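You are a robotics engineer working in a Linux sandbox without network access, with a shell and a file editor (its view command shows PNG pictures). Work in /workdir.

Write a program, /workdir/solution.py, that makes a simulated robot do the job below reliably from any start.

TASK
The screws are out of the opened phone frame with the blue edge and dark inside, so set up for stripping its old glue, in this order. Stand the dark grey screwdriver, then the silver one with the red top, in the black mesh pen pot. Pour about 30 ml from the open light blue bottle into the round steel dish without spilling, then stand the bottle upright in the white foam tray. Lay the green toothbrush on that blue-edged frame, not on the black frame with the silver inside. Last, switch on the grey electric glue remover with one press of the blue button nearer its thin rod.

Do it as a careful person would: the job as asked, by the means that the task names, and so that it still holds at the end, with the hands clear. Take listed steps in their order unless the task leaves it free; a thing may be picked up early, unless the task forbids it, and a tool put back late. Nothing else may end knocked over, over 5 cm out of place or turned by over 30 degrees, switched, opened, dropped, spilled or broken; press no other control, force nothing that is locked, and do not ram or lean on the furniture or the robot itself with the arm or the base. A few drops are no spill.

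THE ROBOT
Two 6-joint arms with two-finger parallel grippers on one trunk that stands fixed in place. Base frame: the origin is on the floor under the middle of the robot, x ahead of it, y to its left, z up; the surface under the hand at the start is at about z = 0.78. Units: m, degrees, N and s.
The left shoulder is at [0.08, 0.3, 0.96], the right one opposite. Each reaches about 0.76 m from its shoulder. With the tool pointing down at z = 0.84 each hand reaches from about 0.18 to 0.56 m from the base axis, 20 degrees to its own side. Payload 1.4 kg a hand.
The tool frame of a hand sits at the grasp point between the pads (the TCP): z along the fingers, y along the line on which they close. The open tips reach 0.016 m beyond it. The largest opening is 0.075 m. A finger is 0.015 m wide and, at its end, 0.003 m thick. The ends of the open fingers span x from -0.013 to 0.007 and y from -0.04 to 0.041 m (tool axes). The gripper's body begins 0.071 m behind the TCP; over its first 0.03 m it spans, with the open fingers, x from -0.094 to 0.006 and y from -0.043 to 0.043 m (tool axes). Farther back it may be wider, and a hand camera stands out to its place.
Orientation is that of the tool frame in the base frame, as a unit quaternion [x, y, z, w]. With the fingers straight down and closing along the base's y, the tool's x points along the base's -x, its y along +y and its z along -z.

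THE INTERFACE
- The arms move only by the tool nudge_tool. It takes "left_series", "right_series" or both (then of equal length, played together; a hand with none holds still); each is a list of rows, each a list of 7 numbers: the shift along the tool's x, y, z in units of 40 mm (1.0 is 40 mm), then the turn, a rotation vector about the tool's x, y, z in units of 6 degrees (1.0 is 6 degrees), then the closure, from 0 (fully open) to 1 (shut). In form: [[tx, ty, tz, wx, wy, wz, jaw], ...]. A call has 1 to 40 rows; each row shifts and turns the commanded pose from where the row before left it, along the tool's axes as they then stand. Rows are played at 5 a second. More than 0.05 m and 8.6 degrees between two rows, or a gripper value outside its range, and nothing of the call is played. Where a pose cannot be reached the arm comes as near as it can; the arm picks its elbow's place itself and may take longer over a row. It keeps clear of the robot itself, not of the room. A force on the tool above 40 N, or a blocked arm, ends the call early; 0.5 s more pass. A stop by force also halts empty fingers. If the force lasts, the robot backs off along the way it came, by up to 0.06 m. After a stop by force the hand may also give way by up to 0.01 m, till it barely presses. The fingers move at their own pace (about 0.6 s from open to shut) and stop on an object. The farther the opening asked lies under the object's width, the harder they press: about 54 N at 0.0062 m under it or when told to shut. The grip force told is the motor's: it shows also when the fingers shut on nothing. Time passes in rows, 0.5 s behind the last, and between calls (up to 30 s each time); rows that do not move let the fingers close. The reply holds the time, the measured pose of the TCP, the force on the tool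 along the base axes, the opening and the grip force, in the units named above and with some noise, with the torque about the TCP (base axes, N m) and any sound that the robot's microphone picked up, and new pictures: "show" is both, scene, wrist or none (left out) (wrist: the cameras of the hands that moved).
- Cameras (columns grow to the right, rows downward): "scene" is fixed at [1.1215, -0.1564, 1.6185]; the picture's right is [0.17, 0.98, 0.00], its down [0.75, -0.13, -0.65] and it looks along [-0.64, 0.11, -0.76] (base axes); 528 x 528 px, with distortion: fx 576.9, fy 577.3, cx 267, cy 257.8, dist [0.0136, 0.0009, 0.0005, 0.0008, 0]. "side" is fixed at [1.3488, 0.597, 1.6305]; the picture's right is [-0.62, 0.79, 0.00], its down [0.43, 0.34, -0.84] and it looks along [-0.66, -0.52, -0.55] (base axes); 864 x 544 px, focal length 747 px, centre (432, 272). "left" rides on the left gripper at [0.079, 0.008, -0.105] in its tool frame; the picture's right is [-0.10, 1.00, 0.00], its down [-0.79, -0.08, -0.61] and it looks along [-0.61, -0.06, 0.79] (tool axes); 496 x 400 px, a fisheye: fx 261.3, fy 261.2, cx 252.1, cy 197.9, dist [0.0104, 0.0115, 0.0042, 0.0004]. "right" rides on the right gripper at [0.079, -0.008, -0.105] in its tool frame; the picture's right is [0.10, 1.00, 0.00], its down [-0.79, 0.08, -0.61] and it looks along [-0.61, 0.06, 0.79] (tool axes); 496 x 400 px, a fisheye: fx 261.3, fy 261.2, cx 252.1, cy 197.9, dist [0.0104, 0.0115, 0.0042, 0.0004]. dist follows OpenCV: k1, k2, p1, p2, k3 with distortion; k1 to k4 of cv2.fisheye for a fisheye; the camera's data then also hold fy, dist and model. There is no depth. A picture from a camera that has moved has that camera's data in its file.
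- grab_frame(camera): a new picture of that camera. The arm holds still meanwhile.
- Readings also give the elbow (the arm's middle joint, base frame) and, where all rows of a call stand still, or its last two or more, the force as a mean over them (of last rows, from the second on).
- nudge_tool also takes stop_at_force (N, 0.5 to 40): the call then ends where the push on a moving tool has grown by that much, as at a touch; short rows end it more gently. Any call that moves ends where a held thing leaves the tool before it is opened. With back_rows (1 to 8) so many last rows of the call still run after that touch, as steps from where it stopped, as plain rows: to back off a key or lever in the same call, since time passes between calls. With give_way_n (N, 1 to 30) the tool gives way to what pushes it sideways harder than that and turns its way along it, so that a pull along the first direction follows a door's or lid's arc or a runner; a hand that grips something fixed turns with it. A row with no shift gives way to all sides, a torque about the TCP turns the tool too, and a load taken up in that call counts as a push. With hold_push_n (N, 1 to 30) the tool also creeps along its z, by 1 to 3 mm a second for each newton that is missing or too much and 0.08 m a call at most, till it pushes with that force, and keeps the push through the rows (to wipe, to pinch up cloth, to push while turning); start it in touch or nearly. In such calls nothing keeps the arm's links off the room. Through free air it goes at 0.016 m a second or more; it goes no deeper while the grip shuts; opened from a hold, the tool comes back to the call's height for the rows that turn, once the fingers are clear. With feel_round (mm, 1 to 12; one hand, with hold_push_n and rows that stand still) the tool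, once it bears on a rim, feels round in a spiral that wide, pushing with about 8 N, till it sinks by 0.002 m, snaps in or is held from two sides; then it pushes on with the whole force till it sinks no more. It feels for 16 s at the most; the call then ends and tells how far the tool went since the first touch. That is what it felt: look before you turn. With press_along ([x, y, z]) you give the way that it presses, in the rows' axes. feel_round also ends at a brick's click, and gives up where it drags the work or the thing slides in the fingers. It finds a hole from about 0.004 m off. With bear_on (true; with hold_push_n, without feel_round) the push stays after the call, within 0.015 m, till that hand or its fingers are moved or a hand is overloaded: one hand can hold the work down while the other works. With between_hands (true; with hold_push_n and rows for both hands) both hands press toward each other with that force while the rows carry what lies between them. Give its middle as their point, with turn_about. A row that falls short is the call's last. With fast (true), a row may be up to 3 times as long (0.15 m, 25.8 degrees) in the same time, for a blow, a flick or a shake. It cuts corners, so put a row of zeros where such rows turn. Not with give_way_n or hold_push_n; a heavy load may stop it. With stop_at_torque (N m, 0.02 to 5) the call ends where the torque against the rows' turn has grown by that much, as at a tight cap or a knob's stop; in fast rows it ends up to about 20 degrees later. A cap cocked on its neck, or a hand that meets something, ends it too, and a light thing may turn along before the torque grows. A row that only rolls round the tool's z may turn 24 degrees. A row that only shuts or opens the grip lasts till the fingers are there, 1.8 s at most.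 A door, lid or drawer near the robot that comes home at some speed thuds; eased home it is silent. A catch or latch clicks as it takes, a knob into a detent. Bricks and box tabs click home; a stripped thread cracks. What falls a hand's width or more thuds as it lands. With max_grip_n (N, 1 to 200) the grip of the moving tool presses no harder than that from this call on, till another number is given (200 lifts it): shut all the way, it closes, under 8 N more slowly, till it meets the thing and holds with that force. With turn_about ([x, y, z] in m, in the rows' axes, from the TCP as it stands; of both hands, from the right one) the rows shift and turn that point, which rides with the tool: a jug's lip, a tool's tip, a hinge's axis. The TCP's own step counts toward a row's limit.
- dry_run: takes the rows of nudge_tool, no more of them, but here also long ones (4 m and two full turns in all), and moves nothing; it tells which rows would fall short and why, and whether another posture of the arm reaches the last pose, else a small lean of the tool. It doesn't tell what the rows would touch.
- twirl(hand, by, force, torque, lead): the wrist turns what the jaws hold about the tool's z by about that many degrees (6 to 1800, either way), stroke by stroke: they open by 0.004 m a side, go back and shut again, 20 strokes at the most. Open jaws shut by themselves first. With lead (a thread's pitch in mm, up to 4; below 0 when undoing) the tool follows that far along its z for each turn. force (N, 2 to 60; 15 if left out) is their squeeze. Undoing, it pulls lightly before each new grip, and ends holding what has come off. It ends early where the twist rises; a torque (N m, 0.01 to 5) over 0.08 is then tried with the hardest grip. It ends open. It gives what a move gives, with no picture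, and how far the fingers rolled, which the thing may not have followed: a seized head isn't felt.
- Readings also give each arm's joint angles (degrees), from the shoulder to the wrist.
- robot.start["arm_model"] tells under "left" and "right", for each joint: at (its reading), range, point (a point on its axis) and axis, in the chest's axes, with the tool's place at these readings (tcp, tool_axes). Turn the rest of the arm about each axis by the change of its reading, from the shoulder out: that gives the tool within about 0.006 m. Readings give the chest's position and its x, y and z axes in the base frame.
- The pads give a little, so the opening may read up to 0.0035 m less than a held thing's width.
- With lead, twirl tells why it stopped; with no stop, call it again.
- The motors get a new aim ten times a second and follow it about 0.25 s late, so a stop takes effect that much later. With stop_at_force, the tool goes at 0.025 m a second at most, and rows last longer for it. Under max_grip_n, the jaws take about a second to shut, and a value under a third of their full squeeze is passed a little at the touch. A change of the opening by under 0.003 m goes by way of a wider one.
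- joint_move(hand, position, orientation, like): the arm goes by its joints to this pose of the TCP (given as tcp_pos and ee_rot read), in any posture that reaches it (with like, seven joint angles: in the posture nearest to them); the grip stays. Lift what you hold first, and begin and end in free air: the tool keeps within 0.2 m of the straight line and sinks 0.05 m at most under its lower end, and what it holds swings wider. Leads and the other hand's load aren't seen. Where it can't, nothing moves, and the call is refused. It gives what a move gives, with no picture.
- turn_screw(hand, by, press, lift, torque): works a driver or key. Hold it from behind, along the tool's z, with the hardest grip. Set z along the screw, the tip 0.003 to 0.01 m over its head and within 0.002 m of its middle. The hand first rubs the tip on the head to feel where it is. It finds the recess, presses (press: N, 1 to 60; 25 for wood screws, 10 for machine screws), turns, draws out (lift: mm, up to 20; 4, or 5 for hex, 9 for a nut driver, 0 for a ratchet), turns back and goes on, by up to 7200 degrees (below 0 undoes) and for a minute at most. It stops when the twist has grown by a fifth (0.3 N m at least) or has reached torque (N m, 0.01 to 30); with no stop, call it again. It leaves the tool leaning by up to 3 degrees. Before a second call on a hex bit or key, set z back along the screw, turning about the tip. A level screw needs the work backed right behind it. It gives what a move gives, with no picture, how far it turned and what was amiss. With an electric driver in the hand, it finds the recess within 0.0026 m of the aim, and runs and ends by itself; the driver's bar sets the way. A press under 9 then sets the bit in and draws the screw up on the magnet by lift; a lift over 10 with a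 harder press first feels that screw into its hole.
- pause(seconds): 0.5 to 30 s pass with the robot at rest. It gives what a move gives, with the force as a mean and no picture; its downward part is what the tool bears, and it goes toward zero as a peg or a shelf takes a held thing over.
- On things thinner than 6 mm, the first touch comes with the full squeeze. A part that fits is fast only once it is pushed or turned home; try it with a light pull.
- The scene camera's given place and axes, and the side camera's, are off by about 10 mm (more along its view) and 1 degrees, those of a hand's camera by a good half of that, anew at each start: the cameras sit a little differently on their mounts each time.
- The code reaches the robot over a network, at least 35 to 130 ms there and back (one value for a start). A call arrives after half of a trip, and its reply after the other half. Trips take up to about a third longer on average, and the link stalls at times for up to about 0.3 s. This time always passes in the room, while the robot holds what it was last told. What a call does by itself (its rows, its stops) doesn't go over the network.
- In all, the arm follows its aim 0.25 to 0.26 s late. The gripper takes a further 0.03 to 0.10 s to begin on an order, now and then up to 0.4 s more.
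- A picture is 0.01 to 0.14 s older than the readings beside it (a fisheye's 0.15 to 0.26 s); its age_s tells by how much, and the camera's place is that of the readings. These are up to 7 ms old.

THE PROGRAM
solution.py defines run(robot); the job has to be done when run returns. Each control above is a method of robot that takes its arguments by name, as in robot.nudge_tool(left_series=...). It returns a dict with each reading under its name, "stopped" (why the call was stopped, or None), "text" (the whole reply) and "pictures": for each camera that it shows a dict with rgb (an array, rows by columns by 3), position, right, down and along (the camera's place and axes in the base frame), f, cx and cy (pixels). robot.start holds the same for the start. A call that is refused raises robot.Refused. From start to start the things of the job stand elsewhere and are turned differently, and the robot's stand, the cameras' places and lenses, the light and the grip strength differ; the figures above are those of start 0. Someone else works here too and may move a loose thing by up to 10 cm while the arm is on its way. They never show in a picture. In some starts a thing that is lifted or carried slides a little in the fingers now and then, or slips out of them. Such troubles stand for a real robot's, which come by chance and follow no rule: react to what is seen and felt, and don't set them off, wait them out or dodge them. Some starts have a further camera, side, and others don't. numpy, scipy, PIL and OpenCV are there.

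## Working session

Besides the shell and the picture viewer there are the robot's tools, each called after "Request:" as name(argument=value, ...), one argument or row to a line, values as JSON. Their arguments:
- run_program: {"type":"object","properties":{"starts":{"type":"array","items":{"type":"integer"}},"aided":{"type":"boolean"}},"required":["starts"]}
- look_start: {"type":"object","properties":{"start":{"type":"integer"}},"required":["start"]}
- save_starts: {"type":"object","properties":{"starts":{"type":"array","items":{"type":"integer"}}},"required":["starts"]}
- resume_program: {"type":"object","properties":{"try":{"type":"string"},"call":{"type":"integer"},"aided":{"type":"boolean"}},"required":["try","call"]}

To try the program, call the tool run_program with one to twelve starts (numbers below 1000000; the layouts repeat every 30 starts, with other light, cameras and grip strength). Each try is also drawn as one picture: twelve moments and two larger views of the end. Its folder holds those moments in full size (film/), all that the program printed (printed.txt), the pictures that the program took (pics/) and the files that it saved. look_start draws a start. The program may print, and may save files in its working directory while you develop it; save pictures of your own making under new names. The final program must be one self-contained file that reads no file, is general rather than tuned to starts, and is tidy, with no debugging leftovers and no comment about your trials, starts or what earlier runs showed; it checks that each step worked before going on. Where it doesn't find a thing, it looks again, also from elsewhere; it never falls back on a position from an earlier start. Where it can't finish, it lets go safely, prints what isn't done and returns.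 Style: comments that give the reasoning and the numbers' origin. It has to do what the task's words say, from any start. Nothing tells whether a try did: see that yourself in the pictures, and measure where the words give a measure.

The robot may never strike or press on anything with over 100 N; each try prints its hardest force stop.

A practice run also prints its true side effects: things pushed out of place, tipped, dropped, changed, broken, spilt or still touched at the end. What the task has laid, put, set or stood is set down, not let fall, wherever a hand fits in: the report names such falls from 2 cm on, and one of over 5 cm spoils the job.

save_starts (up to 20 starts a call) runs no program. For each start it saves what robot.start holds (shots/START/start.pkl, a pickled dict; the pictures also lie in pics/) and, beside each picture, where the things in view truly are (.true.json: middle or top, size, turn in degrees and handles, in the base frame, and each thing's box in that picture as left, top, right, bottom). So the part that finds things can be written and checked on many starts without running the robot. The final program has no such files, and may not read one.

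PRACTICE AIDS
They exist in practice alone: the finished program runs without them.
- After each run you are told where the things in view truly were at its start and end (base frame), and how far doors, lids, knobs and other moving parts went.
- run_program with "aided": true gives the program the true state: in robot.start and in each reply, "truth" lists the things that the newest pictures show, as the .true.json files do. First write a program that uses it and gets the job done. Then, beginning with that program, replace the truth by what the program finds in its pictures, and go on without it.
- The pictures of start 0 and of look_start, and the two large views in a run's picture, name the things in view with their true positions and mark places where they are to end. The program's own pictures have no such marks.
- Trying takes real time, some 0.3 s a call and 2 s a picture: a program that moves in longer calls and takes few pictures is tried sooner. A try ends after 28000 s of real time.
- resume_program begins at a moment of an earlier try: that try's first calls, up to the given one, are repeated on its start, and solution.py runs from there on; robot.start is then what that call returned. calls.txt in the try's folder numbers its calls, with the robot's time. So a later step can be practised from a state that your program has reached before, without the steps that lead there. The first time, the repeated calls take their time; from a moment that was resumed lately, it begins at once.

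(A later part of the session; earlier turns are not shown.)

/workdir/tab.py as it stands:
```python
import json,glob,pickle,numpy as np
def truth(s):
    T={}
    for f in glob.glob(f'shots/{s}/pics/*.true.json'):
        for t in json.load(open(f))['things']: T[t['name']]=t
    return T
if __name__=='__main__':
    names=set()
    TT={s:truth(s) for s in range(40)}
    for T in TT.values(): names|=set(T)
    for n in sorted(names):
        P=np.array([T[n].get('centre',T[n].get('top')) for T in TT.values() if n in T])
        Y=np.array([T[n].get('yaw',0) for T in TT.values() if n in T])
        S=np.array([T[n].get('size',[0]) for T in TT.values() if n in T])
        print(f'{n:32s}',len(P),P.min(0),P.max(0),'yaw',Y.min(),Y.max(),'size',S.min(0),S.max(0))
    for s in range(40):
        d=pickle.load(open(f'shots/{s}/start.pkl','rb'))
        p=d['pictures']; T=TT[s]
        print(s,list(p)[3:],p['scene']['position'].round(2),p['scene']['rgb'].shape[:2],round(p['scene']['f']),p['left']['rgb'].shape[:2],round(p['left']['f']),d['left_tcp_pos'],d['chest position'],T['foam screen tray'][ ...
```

```bash
cd /workdir; cat > tab2.py <<'E'
from tab import *
N=['grey precision screwdriver','silver precision screwdriver','pen pot','alcohol bottle','steel screw dish','cleaning toothbrush','blue phone frame','electric glue remover','foam screen tray']
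print([n[:12] for n in N])
for s in range(30):
    T=truth(s)
    print('%2d'%s,' | '.join(('%.3f %6.3f %4d'%(*T[n].get('centre',T[n].get('top'))[:2],T[n]['yaw']) if n in T else ' '*17) for n in N))
d=pickle.load(open(f'shots/15/start.pkl','rb'));print(d['text'])
E
python3 tab2.py; python3 -c "
from PIL import Image
W=Image.new('RGB',(528+864,544+400))
s=15
W.paste(Image.open(f'shots/{s}/pics/000_scene.png'),(0,0))
W.paste(Image.open(f'shots/{s}/pics/000_side.png'),(528,0))
W.paste(Image.open(f'shots/{s}/pics/000_left.png'),(0,544))
W.paste(Image.open(f'shots/{s}/pics/000_right.png'),(528,544))
W.save('view/a.png')
"
```

```text
['grey precisi', 'silver preci', 'pen pot', 'alcohol bott', 'steel screw ', 'cleaning too', 'blue phone f', 'electric glu', 'foam screen ']
 0 0.395  0.164  125 | 0.486  0.262 -148 | 0.470  0.026   82 | 0.619 -0.291  -57 | 0.640 -0.170  -90 | 0.528  0.168  -56 | 0.448 -0.130 -123 | 0.421 -0.223    3 | 0.720 -0.320  -90
 1 0.395  0.214  125 | 0.486  0.312 -148 | 0.480  0.070  -90 | 0.626 -0.231 -179 | 0.611 -0.138    6 | 0.528  0.218  -56 | 0.448 -0.080 -123 | 0.421 -0.173    3 | 0.720 -0.270  -90
 2 0.395  0.214  125 | 0.486  0.312 -148 | 0.470  0.071 -109 | 0.640 -0.262  -87 | 0.640 -0.120  -90 | 0.528  0.218  -56 | 0.448 -0.080 -123 | 0.421 -0.173    3 | 0.720 -0.270  -90
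 3 0.395  0.164  125 | 0.486  0.262 -148 | 0.391  0.036  -45 | 0.614 -0.279   88 | 0.640 -0.170  -90 | 0.528  0.168  -56 | 0.448 -0.130 -123 | 0.421 -0.223    3 | 0.720 -0.320  -90
 4 0.395  0.164  125 | 0.486  0.262 -148 | 0.493  0.009  177 | 0.624 -0.260 -180 | 0.640 -0.170  -90 | 0.528  0.168  -56 | 0.448 -0.130 -123 | 0.421 -0.223    3 | 0.720 -0.320  -90
 5 0.395  0.214  125 | 0.486  0.312 -148 | 0.401  0.098    5 | 0.637 -0.267    0 | 0.610 -0.131   82 | 0.528  0.218  -56 | 0.448 -0.080 -123 | 0.421 -0.173    3 | 0.720 -0.270  -90
 6 0.395  0.164  125 | 0.486  0.262 -148 | 0.461  0.011  180 | 0.636 -0.313   82 | 0.640 -0.170  -90 | 0.528  0.168  -56 | 0.448 -0.130 -123 | 0.421 -0.223    3 | 0.720 -0.320  -90
 7 0.395  0.164  125 | 0.486  0.262 -148 | 0.384  0.047   98 | 0.631 -0.287 -166 | 0.640 -0.170  -90 | 0.528  0.168  -56 | 0.448 -0.130 -123 | 0.421 -0.223    3 | 0.720 -0.320  -90
 8 0.395  0.164  125 | 0.486  0.262 -148 | 0.466  0.009    8 | 0.614 -0.291    3 | 0.640 -0.170  -90 | 0.528  0.168  -56 | 0.448 -0.130 -123 | 0.421 -0.223    3 | 0.720 -0.320  -90
 9 0.395  0.214  125 | 0.486  0.312 -148 | 0.458  0.067   65 | 0.589 -0.369 -174 | 0.601 -0.137  -91 | 0.528  0.218  -56 | 0.448 -0.080 -123 | 0.421 -0.172    3 | 0.720 -0.270  -90
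10 0.395  0.214  125 | 0.486  0.312 -148 | 0.464  0.070   83 | 0.602 -0.368   -2 | 0.640 -0.120  -90 | 0.528  0.218  -56 | 0.448 -0.080 -123 | 0.421 -0.173    3 | 0.720 -0.270  -90
11 0.395  0.214  125 | 0.486  0.312 -148 | 0.455  0.062   14 | 0.619 -0.258   30 | 0.640 -0.120  -90 | 0.528  0.218  -56 | 0.448 -0.080 -123 | 0.421 -0.173    3 | 0.720 -0.270  -90
12 0.395  0.264  125 | 0.486  0.362 -148 | 0.402  0.152   20 | 0.637 -0.219  -11 | 0.640 -0.070  -90 | 0.528  0.268  -56 | 0.448 -0.030 -123 |                   | 0.720 -0.220  -90
13 0.345  0.264  125 | 0.436  0.362 -148 | 0.340  0.123 -142 | 0.585 -0.217 -161 | 0.590 -0.070  -90 | 0.478  0.268  -56 | 0.398 -0.030 -123 |                   | 0.670 -0.220  -90
14 0.395  0.164  125 | 0.486  0.262 -148 | 0.462  0.027   85 | 0.624 -0.321  -12 | 0.608 -0.178  -86 | 0.528  0.168  -56 | 0.448 -0.130 -123 | 0.421 -0.223    3 | 0.720 -0.320  -90
15 0.395 -0.163   80 | 0.528 -0.158  167 | 0.296 -0.272  -20 | 0.252 -0.626  -44 | 0.332 -0.573 -135 | 0.492 -0.255 -101 | 0.224 -0.406 -169 | 0.139 -0.449  -42 | 0.283 -0.735 -135
16 0.395  0.214  125 | 0.486  0.312 -148 | 0.465  0.065   18 | 0.637 -0.262  -20 | 0.640 -0.120  -90 | 0.528  0.218  -56 | 0.448 -0.080 -123 | 0.421 -0.173    3 | 0.720 -0.270  -90
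17 0.345  0.264  125 | 0.436  0.362 -148 | 0.389  0.121   73 | 0.574 -0.158  -38 | 0.590 -0.070  -90 | 0.478  0.268  -56 | 0.398 -0.030 -123 |                   | 0.670 -0.220  -90
18 0.395  0.214  125 | 0.486  0.312 -148 | 0.474  0.057    0 | 0.616 -0.224 -178 | 0.640 -0.120  -90 | 0.528  0.218  -56 | 0.448 -0.080 -123 | 0.421 -0.173    3 | 0.720 -0.270  -90
19 0.389  0.153   16 | 0.486  0.312 -148 | 0.412  0.072    5 | 0.633 -0.207 -107 | 0.640 -0.120  -90 | 0.528  0.218  -56 | 0.448 -0.080 -123 | 0.421 -0.173    3 | 0.720 -0.270  -90
20 0.395  0.214  125 | 0.486  0.312 -148 | 0.400  0.084 -160 | 0.631 -0.271   60 | 0.640 -0.120  -90 | 0.528  0.218  -56 | 0.448 -0.080 -123 | 0.421 -0.173    3 | 0.720 -0.270  -90
21 0.345  0.264  125 | 0.436  0.362 -148 | 0.396  0.121  -78 | 0.587 -0.215  106 | 0.590 -0.070  -90 | 0.478  0.268  -56 | 0.398 -0.030 -123 |                   | 0.670 -0.220  -90
22 0.395  0.214  125 | 0.486  0.312 -148 | 0.407  0.106  -88 | 0.621 -0.259  -56 | 0.640 -0.120  -90 | 0.528  0.218  -56 | 0.448 -0.080 -123 | 0.421 -0.173    3 | 0.720 -0.270  -90
23 0.400  0.245   17 | 0.486  0.362 -148 | 0.400  0.157  101 | 0.595 -0.338 -134 | 0.640 -0.070  -90 | 0.528  0.268  -56 | 0.448 -0.030 -123 |                   | 0.720 -0.220  -90
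24 0.395  0.214  125 | 0.486  0.312 -148 | 0.503  0.071    3 | 0.629 -0.277  -28 | 0.640 -0.120  -90 | 0.528  0.218  -56 | 0.448 -0.080 -123 | 0.421 -0.173    3 | 0.720 -0.270  -90
25 0.395  0.214  125 | 0.486  0.312 -148 | 0.480  0.070  -90 | 0.626 -0.204  171 | 0.640 -0.120  -90 | 0.528  0.218  -56 | 0.448 -0.080 -123 | 0.421 -0.173    3 | 0.720 -0.270  -90
26 0.395  0.214  125 | 0.486  0.312 -148 | 0.480  0.070  -90 | 0.627 -0.224  123 | 0.640 -0.120  -90 | 0.528  0.218  -56 | 0.448 -0.080 -123 | 0.421 -0.173    3 | 0.720 -0.270  -90
27 0.399  0.187  -20 | 0.486  0.312 -148 | 0.480  0.070  -90 | 0.634 -0.262   97 | 0.640 -0.120  -90 | 0.528  0.218  -56 | 0.448 -0.080 -123 | 0.421 -0.173    3 | 0.720 -0.270  -90
28 0.395  0.264  125 | 0.486  0.362 -148 | 0.387  0.143   97 | 0.620 -0.172 -133 | 0.640 -0.070  -90 | 0.528  0.268  -56 | 0.448 -0.030 -123 |                   | 0.720 -0.220  -90
29 0.395  0.214  125 | 0.486  0.312 -148 | 0.480  0.070  -90 | 0.613 -0.204    7 | 0.640 -0.120  -90 | 0.528  0.218  -56 | 0.448 -0.080 -123 | 0.421 -0.173    3 | 0.720 -0.270  -90
time: 0.0
left_tcp_pos: [0.2489, 0.3139, 0.8801]
left_ee_rot: [0.124, 0.929, 0.055, 0.345]
left_ft_force: [-0.4, 0.2, -0.1]
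left_ft_torque: [0.01, 0.07, -0.01]
left_grip_width: 0.075
left_grip_force: 0.1
left_joint angles: [0.4, -51.3, 0.0, 163.2, 27.2, 91.2, -15.2]
left_elbow: [-0.126, 0.301, 1.125]
right_tcp_pos: [0.2489, -0.3121, 0.8798]
right_ee_rot: [-0.128, 0.928, -0.049, 0.346]
right_ft_force: [1.5, -0.7, -0.2]
right_ft_torque: [0.01, 0.05, 0.06]
right_grip_width: 0.075
right_grip_force: 0.1
right_joint angles: [0.0, -51.2, 0.0, 163.2, 27.1, 90.2, -15.7]
right_elbow: [-0.126, -0.2999, 1.1251]
chest position: [-0.0024, 0.0086, 0.96]
chest axes: [[1.0, 0.0001, 0.0028], [-0.0001, 1.0, -0.0098], [-0.0028, 0.0098, 0.9999]]
```

View /workdir/view/a.png

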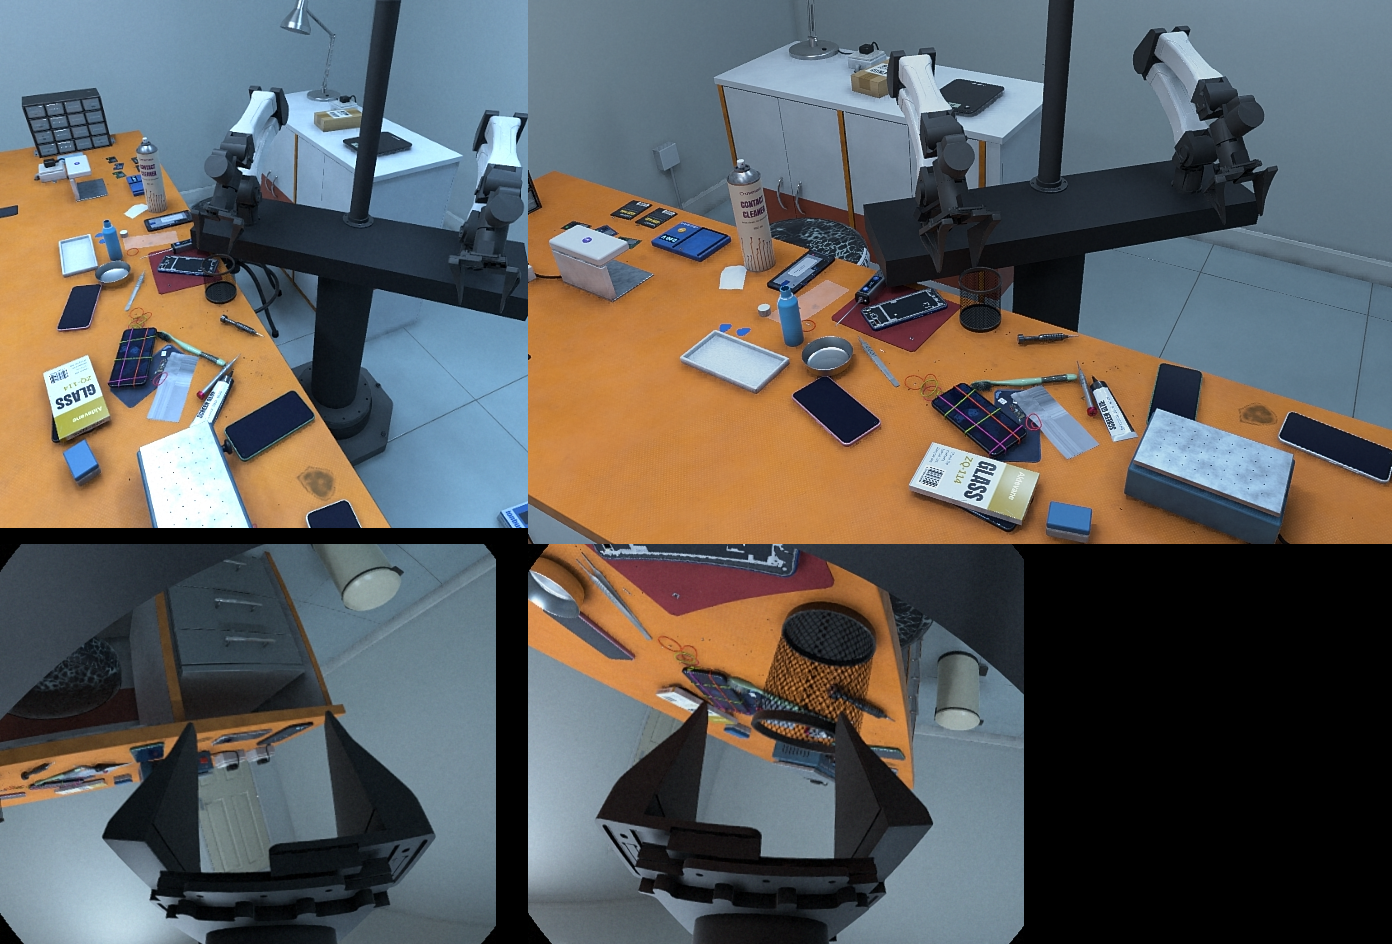

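```bash
cd /workdir; cat > solution.py <<'E'
import numpy as np, os, sys, pickle
def run(robot):
    print(os.getcwd(), os.listdir('.'), os.path.exists('/workdir/tab.py'), sys.version, os.cpu_count())
    print([a for a in dir(robot) if not a.startswith('_')])
    print(list(robot.start.keys()))
    print(robot.start.get('truth'))
    def show(r):
        print(r['time'], r['left_tcp_pos'], r['left_ee_rot'], r['left_ft_force'], r['left_grip_width'], r['left_grip_force'], r['left_joint angles'], r['stopped'])
    z=[0,0,0,0,0,0,0]
    r=robot.nudge_tool(left_series=[z]); show(r); print(r['text']); print(list(r.keys()))
    for k in range(2):
        r=robot.nudge_tool(left_series=[z]); show(r)
    r=robot.nudge_tool(left_series=[[0,0,-1,0,0,0,0]]*2); show(r)
    for k in range(3):
        r=robot.nudge_tool(left_series=[z]); show(r)
    for k in range(6):
        r=robot.nudge_tool(left_series=[[0,0,.05,0,0,0,0]]); show(r)
    for k in range(6):
        r=robot.nudge_tool(left_series=[[0,0.05,0,0,0,0,0]]); show(r)
    for k in range(6):
        r=robot.nudge_tool(left_series=[[-0.05,0,0,0,0,0,0]]); show(r)
    r=robot.grab_frame(camera='left'); print(r['text']); print(list(r.keys())); print({k:v for k,v in r['pictures']['left'].items() if k!='rgb'})
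    r=robot.nudge_tool(left_series=[[0,0,0,0,0,0,0.5]],show='wrist'); show(r)
    r=robot.nudge_tool(left_series=[[0,0,0,0,0,0,1]],show='wrist'); show(r)
    r=robot.pause(seconds=0.5); show(r)
    r=robot.grab_frame(camera='left')
    r=robot.dry_run(left_series=[[-2,0,0,0,0,0,1]]*5); print(r['text']); print(r.keys())
    r=robot.joint_move(hand='left',position=[0.45,0.2,0.95],orientation=[0,0.966,0,0.259]); show(r); print(r['text'])
    r=robot.nudge_tool(left_series=[[0,0,0,0,0,0,1]],show='both'); show(r); print(r['pictures'].keys())
    print(r['truth'])
E
```

```text
(no output)
```

Request:
run_program(
  starts=[0],
  aided=true,
)

```text
start 0: the program ran to its end; ended at 25 s after 33 calls; force stops 0; side effects: none; picture: runs/003_start0/film.png
truly, at the start (base frame, m): grey precision screwdriver middle [0.395, 0.164, 0.787], turned 125.0 degrees; pen pot middle [0.47, 0.026, 0.829], turned 82.0 degrees; silver precision screwdriver middle [0.486, 0.262, 0.786], turned -148.0 degrees; alcohol bottle middle [0.619, -0.291, 0.841], turned -57.0 degrees; steel screw dish middle [0.64, -0.17, 0.792], turned -90.0 degrees; foam screen tray top [0.72, -0.32, 0.784], turned -90.0 degrees; cleaning toothbrush middle [0.528, 0.168, 0.786], turned -56.0 degrees; blue phone frame middle [0.448, -0.13, 0.786], turned -123.0 degrees; glue remover power button middle [0.454, -0.221, 0.807], slid to -0.0 (shut 0.0, open 0.002); glue remover speed button middle [0.413, -0.223, 0.807], slid to -0.0 (shut 0.0, open 0.002); electric glue remover middle [0.421, -0.223, 0.794], turned 3.0 degrees; black phone frame middle [0.433, -0.394, 0.784], turned -90.0 degrees; screen glue tube middle [0.517, 0.316, 0.79], turned -138.0 degrees; phone middle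 [0.445, 0.41, 0.784], turned -82.0 degrees; peeled screen film middle [0.511, -0.313, 0.78], its own corners [[0.436, -0.267, 0.78], [0.428, -0.333, 0.78], [0.588, -0.365, 0.78], [0.591, -0.293, 0.781]], 100% lying open; silver screwdriver swivel top middle [0.544, 0.297, 0.789], turned to -0.0 degrees (shut 0.0, open 360.0)
truly, at the end (base frame, m): grey precision screwdriver middle [0.395, 0.164, 0.787], turned 125.0 degrees; pen pot middle [0.47, 0.026, 0.829], turned 82.0 degrees; silver precision screwdriver middle [0.486, 0.262, 0.786], turned -148.0 degrees; alcohol bottle middle [0.619, -0.291, 0.841], turned -57.0 degrees; steel screw dish middle [0.64, -0.17, 0.792], turned -90.0 degrees; foam screen tray top [0.72, -0.32, 0.784], turned -90.0 degrees; cleaning toothbrush middle [0.528, 0.168, 0.786], turned -56.0 degrees; blue phone frame middle [0.448, -0.13, 0.786], turned -123.0 degrees; glue remover power button middle [0.454, -0.221, 0.807], slid to -0.0 (shut 0.0, open 0.002); glue remover speed button middle [0.413, -0.223, 0.807], slid to -0.0 (shut 0.0, open 0.002); electric glue remover middle [0.421, -0.223, 0.794], turned 3.0 degrees; black phone frame middle [0.433, -0.394, 0.784], turned -90.0 degrees; peeled screen film middle [0.511, -0.313, 0.78], its own corners [[0.436, -0.267, 0.78], [0.428, -0.333, 0.78], [0.588, -0.365, 0.78], [0.591, -0.293, 0.781]], 100% lying open; glue remover rod middle [0.524, -0.217, 0.794], turned to 0.0 degrees (shut 0.0, open 360.0); grey screwdriver swivel top middle [0.429, 0.115, 0.789], turned to -0.0 degrees (shut 0.0, open 360.0); work mat middle [0.461, -0.142, 0.781], turned -90.0 degrees
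truly, parts that move: glue remover power button slides from 0 (shut) to 2 (open) mm: -0 at the start, -0 to -0 on the way, -0 at the end; glue remover speed button slides from 0 (shut) to 2 (open) mm: -0 at the start, -0 to -0 on the way, -0 at the end; silver screwdriver swivel top turns from 0 (shut) to 360 (open) degrees: -0 at the start, -0 to -0 on the way, -0 at the end; glue remover rod turns from 0 (shut) to 360 (open) degrees: 0 at the start, 0 to 0 on the way, 0 at the end; grey screwdriver swivel top turns from 0 (shut) to 360 (open) degrees: -0 at the start, -0 to -0 on the way, -0 at the end
'pen pot', 'centre': [0.47, 0.026, 0.829], 'size': [0.08, 0.08, 0.098], 'yaw': 82.0, 'tilt': 0, 'foot_top_z': [0.78, 0.878]}, {'name': 'silver precision screwdriver', 'centre': [0.486, 0.262, 0.786], 'size': [0.128, 0.011, 0.011], 'yaw': -148.0, 'tilt': 2, 'foot_top_z': [0.779, 0.794]}, {'name': 'alcohol bottle', 'centre': [0.619, -0.291, 0.841], 'size': [0.037, 0.037, 0.123], 'yaw': -57.0, 'tilt': 0, 'foot_top_z': [0.78, 0.903]}, {'name': 'steel screw dish', 'centre': [0.64, -0.17, 0.792], 'size': [0.092, 0.09, 0.025], 'yaw': -90.0, 'tilt': 0, 'foot_top_z': [0.78, 0.805]}, {'name': 'foam screen tray', 'top': [0.72, -0.32, 0.784], 'size': [0.166, 0.078], 'yaw': -90.0}, {'name': 'cleaning toothbrush', 'centre': [0.528, 0.168, 0.786], 'size': [0.188, 0.019, 0.011], 'yaw': -56.0, 'tilt': 0, 'foot_top_z': [0.78, 0.791]}, {'name': 'blue phone frame', 'centre': [0.448, -0.13, 0.786], 'size': [0.075, 0.162, 0.009], 'yaw': -123.0, 'tilt': 0, 'foot_top_z': [0.782, 0.791]}, {'name': 'glue remover power button', 'centre': [0.454, -0.221, 0.807], 'handles': [[0.454, -0.221, 0.808]], 'moves': 'slides', 'axis': [0.0, 0.0, -1.0], 'now': -0.0, 'shut_open': [0.0, 0.002]}, {'name': 'glue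 remover speed button', 'centre': [0.413, -0.223, 0.807], 'handles': [[0.413, -0.223, 0.808]], 'moves': 'slides', 'axis': [0.0, 0.0, -1.0], 'now': -0.0, 'shut_open': [0.0, 0.002]}, {'name': 'electric glue remover', 'centre': [0.421, -0.223, 0.794], 'size': [0.104, 0.031, 0.024], 'yaw': 3.0, 'tilt': 0, 'foot_top_z': [0.782, 0.806]}, {'name': 'black phone frame', 'centre': [0.433, -0.394, 0.784], 'size': [0.081, 0.153, 0.009], 'yaw': -90.0, 'tilt': 0, 'foot_top_z': [0.78, 0.789]}, {'name': 'peeled screen film', 'centre': [0.511, -0.313, 0.78], 'corners': [[0.591, -0.293, 0.781], [0.436, -0.267, 0.78], [0.428, -0.333, 0.78], [0.588, -0.365, 0.78]], 'top_z': 0.783, 'own_corners': [[0.436, -0.267, 0.78], [0.428, -0.333, 0.78], [0.588, -0.365, 0.78], [0.591, -0.293, 0.781]], 'lies_open': 1.0}, {'name': 'glue remover rod', 'centre': [0.524, -0.217, 0.794], 'moves': 'turns', 'axis': [1.0, 0.05, 0.0], 'pivot': [0.473, -0.22, 0.794], 'now': 0.0, 'shut_open': [0.0, 360.0]}, {'name': 'grey screwdriver swivel top', 'centre': [0.429, 0.115, 0.789], 'moves': 'turns', 'axis': [-0.57, 0.82, -0.03], 'pivot': [0.432, 0.111, 0.789], 'now': -0.0, 'shut_open': [0.0, 360.0]}, {'name': 'work mat', 'centre': [0.461, -0.142, 0.781], 'size': [0.21, 0.176, 0.002], 'yaw': -90.0, 'tilt': 0, 'foot_top_z': [0.78, 0.782]}]
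```

```bash
cd /workdir; ls runs/003_start0 runs/003_start0/*/; cut -c1-420 runs/003_start0/printed.txt | grep -v "^right_\|^chest"; head -5 runs/003_start0/calls.txt
```

```text
runs/003_start0:
calls.txt
film
film.png
pics
printed.txt
solution.py

runs/003_start0/film/:
00_0s.png
01_6s.png
02_6s.png
03_11s.png
04_11s.png
05_16s.png
06_16s.png
07_22s.png
08_22s.png
09_25s.png
10_25s.png
11_25s.png

runs/003_start0/pics/:
000_left.json
000_left.png
000_right.json
000_right.png
000_scene.json
000_scene.png
000_side.json
000_side.png
029_left.json
029_left.png
030_left.json
030_left.png
031_left.json
031_left.png
034_left.json
034_left.png
037_left.json
037_left.png
037_scene.json
037_scene.png
/workdir/runs/003_start0 ['.link', 'solution.py', 'printed.txt', 'pics'] True 3.13.15 (main, Aug  5 2026, 12:25:43) [GCC 15.3.0] 2
['Refused', 'start']
['stopped', 'text', 'time', 'left_tcp_pos', 'left_ee_rot', 'left_ft_force', 'left_ft_torque', 'left_grip_width', 'left_grip_force', 'left_joint angles', 'left_elbow', 'right_tcp_pos', 'right_ee_rot', 'right_ft_force', 'right_ft_torque', 'right_grip_width', 'right_grip_force', 'right_joint angles', 'right_elbow', 'chest position', 'chest axes', 'truth', 'pictures', 'arm_model']
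[{'name': 'grey precision screwdriver', 'centre': [0.395, 0.164, 0.787], 'size': [0.107, 0.014, 0.014], 'yaw': 125.0, 'tilt': 2, 'foot_top_z': [0.778, 0.796]}, {'name': 'pen pot', 'centre': [0.47, 0.026, 0.829], 'size': [0.08, 0.08, 0.098], 'yaw': 82.0, 'tilt': 0, 'foot_top_z': [0.78, 0.878]}, {'name': 'silver precision screwdriver', 'centre': [0.486, 0.262, 0.786], 'size': [0.128, 0.011, 0.011], 'yaw': -148.0, 'tilt
0.8 [0.3981, 0.3028, 0.8847] [0.0, 1.0, 0.003, 0.003] [0.1, 0.2, 0.4] 0.075 0.1 [-0.3, 26.7, 0.0, 93.2, 59.7, 90.3, -0.3] None
time: 0.8
left_tcp_pos: [0.3981, 0.3028, 0.8847]
left_ee_rot: [0.0, 1.0, 0.003, 0.003]
left_ft_force: [0.1, 0.2, 0.4]
left_mean force: [0.28, 0.01, 0.09]
left_ft_torque: [0.02, -0.01, 0.01]
left_grip_width: 0.075
left_grip_force: 0.1
left_joint angles: [-0.3, 26.7, 0.0, 93.2, 59.7, 90.3, -0.3]
left_elbow: [0.199, 0.3011, 1.1959]
left joints allow a turn about the tool's z of: [120.0, -120.0]
['stopped', 'text', 'time', 'left_tcp_pos', 'left_ee_rot', 'left_ft_force', 'left_mean force', 'left_ft_torque', 'left_grip_width', 'left_grip_force', 'left_joint angles', 'left_elbow', 'right_tcp_pos', 'right_ee_rot', 'right_ft_force', 'right_mean force', 'right_ft_torque', 'right_grip_width', 'right_grip_force', 'right_joint angles', 'right_elbow', "left joints allow a turn about the tool's z of", 'chest position',
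1.6 [0.3981, 0.3028, 0.8847] [0.0, 1.0, 0.003, 0.003] [0.5, 0.5, 0.0] 0.075 0.1 [-0.3, 26.7, 0.0, 93.2, 59.7, 90.3, -0.3] None
2.3 [0.3981, 0.3028, 0.8847] [0.0, 1.0, 0.003, 0.003] [0.3, -0.7, 0.5] 0.075 0.1 [-0.3, 26.7, 0.0, 93.2, 59.7, 90.3, -0.3] None
3.3 [0.3974, 0.3025, 0.9601] [0.0, 1.0, 0.003, -0.004] [0.2, -0.8, -2.0] 0.075 0.1 [-0.3, 25.0, 0.0, 78.7, 76.9, 90.3, -0.3] None
4.1 [0.3975, 0.3025, 0.96] [0.0, 1.0, 0.003, -0.004] [-0.3, 0.0, -1.1] 0.075 0.0 [-0.3, 25.0, 0.0, 78.7, 76.9, 90.3, -0.3] None
5.0 [0.3975, 0.3025, 0.9601] [0.0, 1.0, 0.003, -0.004] [0.4, 0.3, -2.0] 0.075 0.1 [-0.3, 25.0, 0.0, 78.7, 76.9, 90.3, -0.3] None
5.7 [0.3975, 0.3025, 0.9601] [0.0, 1.0, 0.003, -0.004] [0.0, -0.3, -2.2] 0.075 0.0 [-0.3, 25.0, 0.0, 78.6, 76.9, 90.3, -0.3] None
6.5 [0.3979, 0.3026, 0.96] [0.0, 1.0, 0.003, -0.004] [2.6, 0.1, -0.2] 0.075 0.0 [-0.3, 25.0, 0.0, 78.7, 76.8, 90.3, -0.3] None
7.2 [0.3989, 0.3022, 0.9595] [0.001, 1.0, 0.003, -0.002] [4.5, 1.2, 0.1] 0.075 0.0 [-0.2, 25.0, 0.0, 78.7, 76.5, 90.3, -0.3] None
8.0 [0.3982, 0.3022, 0.9572] [0.001, 1.0, 0.003, -0.002] [7.8, 1.4, 2.2] 0.075 0.0 [-0.2, 24.9, 0.0, 79.3, 76.1, 90.3, -0.3] None
8.8 [0.3984, 0.3024, 0.9546] [0.001, 1.0, 0.003, -0.002] [4.4, 0.4, 2.0] 0.075 0.1 [-0.2, 24.9, 0.0, 79.9, 75.4, 90.3, -0.3] None
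9.5 [0.3981, 0.302, 0.9531] [0.001, 1.0, 0.003, -0.002] [4.3, 1.0, 2.7] 0.075 0.0 [-0.2, 24.9, 0.0, 80.3, 75.1, 90.3, -0.3] None
10.3 [0.398, 0.3021, 0.9506] [0.001, 1.0, 0.003, -0.002] [6.4, 1.1, 2.2] 0.075 0.0 [-0.2, 24.9, 0.0, 80.8, 74.6, 90.3, -0.3] None
11.1 [0.3972, 0.3038, 0.9504] [-0.001, 1.0, 0.002, -0.004] [-0.1, -0.2, -1.3] 0.075 0.0 [-0.4, 24.8, 0.0, 81.0, 74.5, 90.3, -0.3] None
11.8 [0.397, 0.3043, 0.95] [0.0, 1.0, 0.003, -0.003] [4.6, -1.4, 1.0] 0.075 0.0 [-0.5, 24.7, 0.0, 81.2, 74.4, 90.3, -0.5] None
12.6 [0.3969, 0.3069, 0.95] [-0.001, 1.0, 0.003, -0.004] [2.1, -0.8, 0.1] 0.075 0.0 [-0.9, 24.7, 0.0, 81.2, 74.4, 90.3, -0.8] None
13.4 [0.397, 0.3084, 0.9502] [-0.001, 1.0, 0.003, -0.004] [1.9, -0.9, -0.1] 0.075 0.0 [-1.1, 24.7, 0.0, 81.2, 74.4, 90.3, -1.1] None
14.2 [0.3967, 0.3105, 0.9502] [-0.001, 1.0, 0.003, -0.004] [-1.1, -1.3, -1.0] 0.075 0.0 [-1.5, 24.7, 0.0, 81.2, 74.4, 90.3, -1.3] None
14.9 [0.3967, 0.3125, 0.9501] [-0.001, 1.0, 0.003, -0.004] [-0.5, -1.0, -2.3] 0.075 0.0 [-1.8, 24.7, 0.0, 81.2, 74.4, 90.3, -1.7] None
15.7 [0.3985, 0.3125, 0.9515] [-0.001, 1.0, 0.003, 0.0] [-1.9, 0.3, -1.5] 0.075 0.0 [-1.7, 24.7, 0.0, 80.8, 74.4, 90.3, -1.7] None
16.4 [0.4018, 0.3125, 0.9546] [-0.001, 1.0, 0.003, 0.006] [-6.0, -1.2, -1.8] 0.075 0.1 [-1.8, 24.9, 0.0, 79.8, 74.6, 90.3, -1.7] None
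17.2 [0.4036, 0.3131, 0.9538] [-0.001, 1.0, 0.003, 0.005] [-5.5, -1.6, -1.4] 0.075 0.1 [-1.8, 25.3, 0.0, 79.4, 74.7, 90.3, -1.7] None
18.0 [0.4054, 0.3127, 0.954] [-0.001, 1.0, 0.003, 0.005] [-5.6, -0.2, -2.1] 0.075 0.1 [-1.8, 25.7, 0.0, 78.7, 74.9, 90.3, -1.7] None
18.8 [0.4079, 0.3128, 0.9543] [0.0, 1.0, 0.003, 0.005] [-4.1, -0.8, -2.3] 0.075 0.1 [-1.8, 26.3, 0.0, 77.8, 75.2, 90.3, -1.7] None
19.5 [0.4092, 0.3128, 0.9535] [0.0, 1.0, 0.003, 0.005] [-4.6, -0.5, -2.6] 0.075 0.0 [-1.8, 26.7, 0.0, 77.5, 75.2, 90.3, -1.7] None
taken
['stopped', 'text', 'taken', 'truth', 'pictures']
{'position': array([0.3286, 0.3208, 1.0574]), 'right': array([0.0957, 0.9954, 0.0071]), 'down': array([ 0.7806, -0.0795,  0.62  ]), 'along': array([ 0.6177, -0.0538, -0.7846]), 'f': 261.3, 'cx': 252.1, 'cy': 197.9, 'fy': 261.2, 'dist': array([0.0104, 0.0115, 0.0042, 0.0004]), 'model': 'fisheye', 'age_s': 0.212}
20.6 [0.4097, 0.3132, 0.9541] [-0.001, 1.0, 0.004, 0.004] [-5.7, 0.2, -1.6] 0.038 0.1 [-1.8, 26.9, 0.0, 77.0, 75.6, 90.3, -1.7] None
21.5 [0.4107, 0.3131, 0.9537] [-0.001, 1.0, 0.003, 0.007] [1.3, -0.4, 1.9] 0.0 41.7 [-1.8, 26.9, 0.0, 77.1, 75.2, 90.3, -1.7] None
22.6 [0.4106, 0.3131, 0.9537] [-0.001, 1.0, 0.003, 0.007] [2.0, -1.1, 0.3] 0.0 41.9 [-1.8, 26.9, 0.0, 77.1, 75.3, 90.3, -1.7] None
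left hand would fall short: row 1, 2, 3, 4, 5 (row 1: joint 4 at its end (1 is at the shoulder); short by 0.011 m and 0.0 degrees; no clear posture reaches the last pose from here)
dict_keys(['stopped', 'text', 'left hand would fall short', 'truth', 'pictures'])
23.9 [0.4517, 0.1997, 0.9492] [0.001, 0.967, 0.0, 0.256] [5.5, -0.5, 0.6] 0.0 41.4 [16.1, 12.5, 0.0, 99.8, 39.1, 97.9, 13.9] None
time: 23.9
left_tcp_pos: [0.4517, 0.1997, 0.9492]
left_ee_rot: [0.001, 0.967, 0.0, 0.256]
left_ft_force: [5.5, -0.5, 0.6]
left_ft_torque: [-0.03, 0.02, -0.1]
left_grip_width: 0.0
left_grip_force: 41.4
left_joint angles: [16.1, 12.5, 0.0, 99.8, 39.1, 97.9, 13.9]
left_elbow: [0.1339, 0.279, 1.2178]
24.7 [0.4517, 0.1991, 0.9493] [0.003, 0.967, -0.001, 0.255] [3.6, -1.1, 1.0] 0.0 41.3 [16.2, 12.5, 0.0, 99.8, 39.1, 97.8, 13.9] None
dict_keys(['scene', 'left'])
[{'name': 'grey precision screwdriver', 'centre': [0.395, 0.164, 0.787], 'size': [0.107, 0.014, 0.014], 'yaw': 125.0, 'tilt': 2, 'foot_top_z': [0.778, 0.796]}, {'name': 'pen pot', 'centre': [0.47, 0.026, 0.829], 'size': [0.08, 0.08, 0.098], 'yaw': 82.0, 'tilt': 0, 'foot_top_z': [0.78, 0.878]}, {'name': 'silver precision screwdriver', 'centre': [0.486, 0.262, 0.786], 'size': [0.128, 0.011, 0.011], 'yaw': -148.0, 'tilt
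1 0.8 s nudge_tool
2 1.6 s nudge_tool
3 2.3 s nudge_tool
4 3.3 s nudge_tool
5 4.1 s nudge_tool
```

```bash
cd /workdir; python3 -c "
from PIL import Image
W=Image.new('RGB',(744*2,600*2))
for i,n in enumerate(['029','030','034','037']):
    W.paste(Image.open(f'runs/003_start0/pics/{n}_left.png').resize((744,600),Image.LANCZOS),(744*(i%2),600*(i//2)))
W.save('view/a.png')
"
```

```text
(no output)
```

View /workdir/view/a.png

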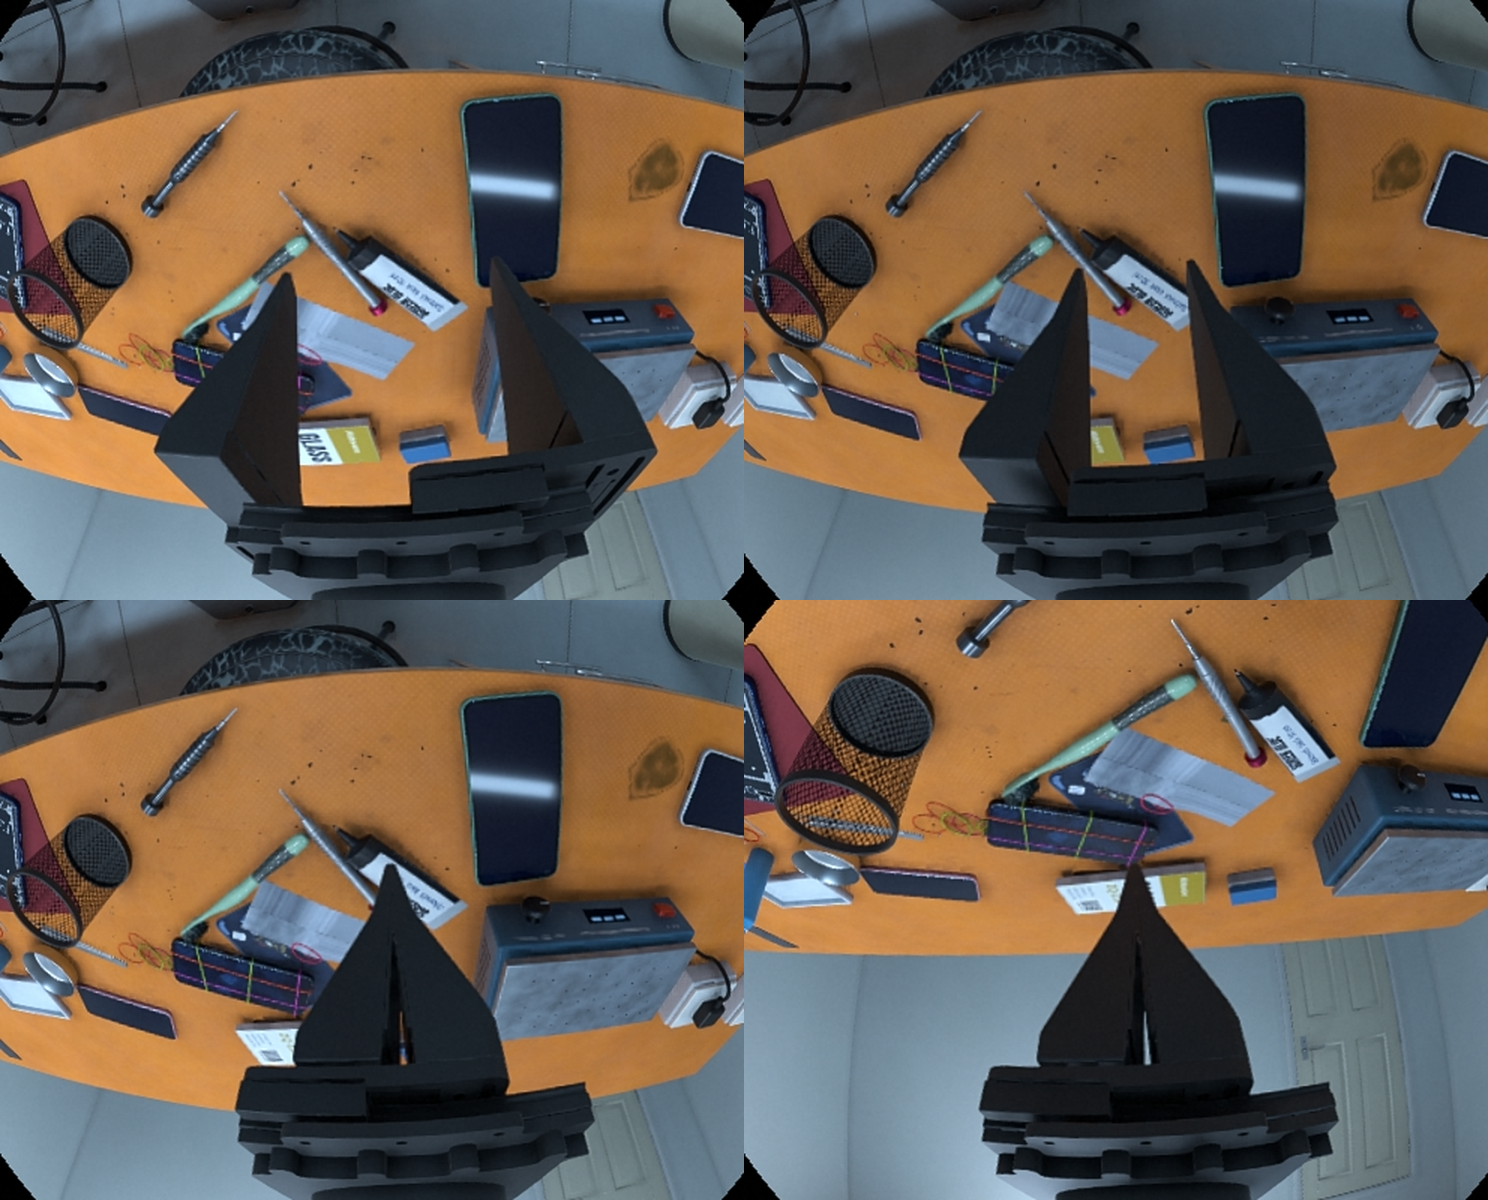

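```bash
cd /workdir; cat > geo.py <<'E'
import numpy as np, cv2, json, pickle
from scipy.spatial.transform import Rotation as Rot
def camR(p): 
    R=np.array([p['right'],p['down'],p['along']],float).T
    u,_,v=np.linalg.svd(R); return u@v
def proj_c(p,X):
    x,y,z=X[...,0],X[...,1],X[...,2]
    k=p.get('dist',[0]*5)
    if p.get('model')=='fisheye':
        r=np.hypot(x,y)+1e-12; t=np.arctan2(r,z); t2=t*t
        s=t*(1+t2*(k[0]+t2*(k[1]+t2*(k[2]+t2*k[3]))))/r
        a,b=x*s,y*s
    else:
        x,y=x/z,y/z; r2=x*x+y*y; s=1+r2*(k[0]+r2*(k[1]+r2*k[4]))
        a=x*s+2*k[2]*x*y+k[3]*(r2+2*x*x); b=y*s+k[2]*(r2+2*y*y)+2*k[3]*x*y
    return np.stack([p['f']*a+p['cx'],p.get('fy',p['f'])*b+p['cy']],-1)
def proj(p,X,R=None,t=None):
    R=camR(p) if R is None else R; t=np.array(p['position']) if t is None else t
    return proj_c(p,(np.asarray(X)-t)@R)
def ray_c(p,uv):
    uv=np.asarray(uv,float); a=(uv[...,0]-p['cx'])/p['f']; b=(uv[...,1]-p['cy'])/p.get('fy',p['f'])
    k=p.get('dist',[0]*5)
    if p.get('model')=='fisheye':
        rd=np.hypot(a,b)+1e-12; t=rd.copy()
        for _ in range(8):
            t2=t*t; t=rd/(1+t2*(k[0]+t2*(k[1]+t2*(k[2]+t2*k[3]))))
        return np.stack([np.sin(t)*a/rd,np.sin(t)*b/rd,np.cos(t)],-1)
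    x,y=a.copy(),b.copy()
    for _ in range(8):
        r2=x*x+y*y; s=1+r2*(k[0]+r2*(k[1]+r2*k[4]))
        x,y=(a-2*k[2]*x*y-k[3]*(r2+2*x*x))/s,(b-k[2]*(r2+2*y*y)-2*k[3]*x*y)/s
    d=np.stack([x,y,np.ones_like(x)],-1); return d/np.linalg.norm(d,axis=-1,keepdims=True)
E
cat > boxfit.py <<'E'
from geo import *
from scipy.optimize import least_squares
import itertools
def corners(t):
    c=np.array(list(itertools.product([-.5,.5],repeat=3)))*t['size']
    return c@Rot.from_euler('z',t['yaw'],degrees=True).as_matrix().T+t['centre']
def fit(s,cam,verbose=False):
    p=json.load(open(f'shots/{s}/pics/000_{cam}.json')); T=json.load(open(f'shots/{s}/pics/000_{cam}.true.json'))['things']
    H,W=cv2.imread(f'shots/{s}/pics/000_{cam}.png').shape[:2]
    T=[t for t in T if 'box' in t and 'centre' in t and 'size' in t]
    R0=camR(p); t0=np.array(p['position'])
    def res(x,split=False):
        R=Rot.from_rotvec(x[:3]).as_matrix()@R0; out=[]
        for t in T:
            uv=proj(p,corners(t),R,t0+x[3:]); b=np.array(t['box'],float)
            e=np.r_[uv.min(0),uv.max(0)]-b
            ok=np.array([b[0]>0,b[1]>0,b[2]<W,b[3]<H])
            out.append(e*ok)
        return out if split else np.concatenate(out)
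    r=least_squares(res,np.zeros(6),loss='soft_l1',f_scale=.7)
    if verbose:
        for t,e in zip(T,res(r.x,True)): print(t['name'],e.round(1))
    return r.x,np.median(np.abs(r.fun)),len(T),p
if __name__=='__main__':
    np.set_printoptions(suppress=True,linewidth=200)
    fit(0,'right',True);fit(0,'scene',True)
    for s in range(0,14):
        print(s,end=' ')
        for cam in ['left','right','scene']:
            x,m,n,p=fit(s,cam); print(cam[0],np.degrees(x[:3]).round(1),(x[3:]*1e3).round(0),round(m,1),n,end=' | ')
        print()
E
python3 boxfit.py
```

```text
grey precision screwdriver [-1.1 -0.5  0.   6.3]
pen pot [-1.4 -2.4  0.  -6.9]
silver precision screwdriver [-0.2  0.8  0.   1.5]
alcohol bottle [-11.2  -8.7   3.   27.7]
steel screw dish [ -6.6 -10.2  42.8  -5.6]
cleaning toothbrush [ 1.6 -0.4  0.  -1.2]
blue phone frame [-12.9   8.1   5.7   4.3]
electric glue remover [ 0.7 -2.3  0.3  0.2]
black phone frame [ 0.4  3.9 -3.7  0.9]
screen glue tube [-0.2 -5.2  0.  10.8]
phone [  0.4 -36.5   0.    2.1]
grey precision screwdriver [-5.  -3.8  2.6  4.7]
pen pot [-1.3 -0.3  0.6  0.3]
silver precision screwdriver [-3.6 -2.9 -0.1  2.4]
alcohol bottle [ -8.7 -14.    6.    1.5]
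steel screw dish [-2.2 -6.7  4.5  4.6]
cleaning toothbrush [-3.8 -2.9  2.9  2. ]
blue phone frame [-1.4  0.1  1.7  0. ]
electric glue remover [ 0.6  0.2  0.6 -0.1]
black phone frame [ 0.2 -0.9  4.6  0.3]
screen glue tube [-6.9 -8.8  0.7 -0.4]
phone [-4.1  0.9  0.   1.6]
0 l [-0.8 -2.6  1.8] [-14.  -5. -12.] 3.6 11 | r [-0.9 -5.5 -0.5] [-14.   3.  -9.] 1.9 11 | s [-0.2  0.1 -0.2] [ 22.   2. -12.] 1.9 11 | 
1 l [ 1.1 -2.1  3. ] [ -6. -12.  -5.] 2.9 10 | r [-4.5 -0.7  6.5] [-1.  3.  2.] 2.2 11 | s [ 1.3  2.6 -0.6] [ 50. -52. -18.] 2.0 11 | 
2 l [-0.  -5.1  2.2] [-29.   1.   8.] 2.3 10 | r [-2.1 -1.6  0.6] [-9.  0.  2.] 1.2 10 | s [-2.9 -3.7  1.7] [-29.  63.  85.] 1.9 11 | 
3 l [-0.4 -5.  -0.3] [-22.   3.  -8.] 4.1 11 | r [ 3.5  2.3 -2.5] [ 1. -2.  1.] 2.0 11 | s [-0.1  0.5  0.3] [15. 17. 10.] 2.4 11 | 
4 l [ 0.4 -4.9  0.6] [-17.  -7.  -8.] 3.6 11 | r [-1.3 -3.9  2.5] [-3. -1. -6.] 2.3 11 | s [ 1.2  1.  -1.2] [ 21. -21.  -7.] 1.9 11 | 
5 l [ 1.8 -0.9  0.4] [-21. -13.  10.] 2.8 10 | r [-1.6 -4.9 -1.1] [-15.   1.  -6.] 1.6 10 | s [1.7 0.9 0. ] [ 10. -24.  -4.] 2.5 11 | 
6 l [-1.8 -1.2  6.5] [-7. -8. -6.] 2.6 10 | r [-1.7 -2.6 -0.2] [ -1.   3. -15.] 2.2 10 | s [ 0.8  0.  -0.2] [  9.  -1. -10.] 1.6 11 | 
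7 l [ 2.1 -5.6  0.2] [ -8.  -2. -19.] 3.6 10 | r [-0.9 -0.7  2.7] [  9.   2. -13.] 2.5 11 | s [0.5 0.2 1.1] [ 31.  -6. -19.] 1.6 11 | 
8 l [ 3.7 -3.4 -7.8] [ -0.   0. -17.] 4.4 11 | r [-0.1 -3.4 -0.8] [  3.   2. -18.] 2.1 10 | s [ 0.5  2.5 -0.2] [ 42.  -1. -13.] 2.6 11 | 
9 l [-0.4 -4.8  1.4] [-30. -10.  -5.] 3.6 10 | r [-2.4 -0.1  2.2] [-14.   0.  11.] 1.6 10 | s [ 1.8  3.  -0.8] [ 56. -37. -20.] 2.8 11 | 
10 l [ 3.3 -0.7 -4.6] [2. 3. 1.] 2.7 10 | r [-2.3 -4.4  1.9] [-12.   7.  -6.] 1.4 10 | s [ 1.   2.1 -0.8] [ 29. -47. -28.] 1.8 11 | 
11 l [ 4.3 -5.4  0.1] [-24.  -9.  -4.] 3.3 10 | r [-2.7  2.8 -0.6] [-14.  14.  11.] 2.0 10 | s [ 0.1  2.6 -1. ] [ 50. -12. -18.] 1.6 11 | 
12 l [2.8 3.4 2.4] [  0. -14.  15.] 2.5 10 | r [-1.   1.2 -2.7] [-11.  12.   7.] 1.5 9 | s [-1.9  1.5  1.7] [40. 21. 40.] 2.1 10 | 
13 l [0.9 1.3 1.2] [-5. -4. 31.] 2.2 10 | r [-5.7  8.6  1.6] [30. 16. 34.] 2.9 9 | s [-4.2 -0.6  3. ] [32. 80. 54.] 2.9 12 | 
```

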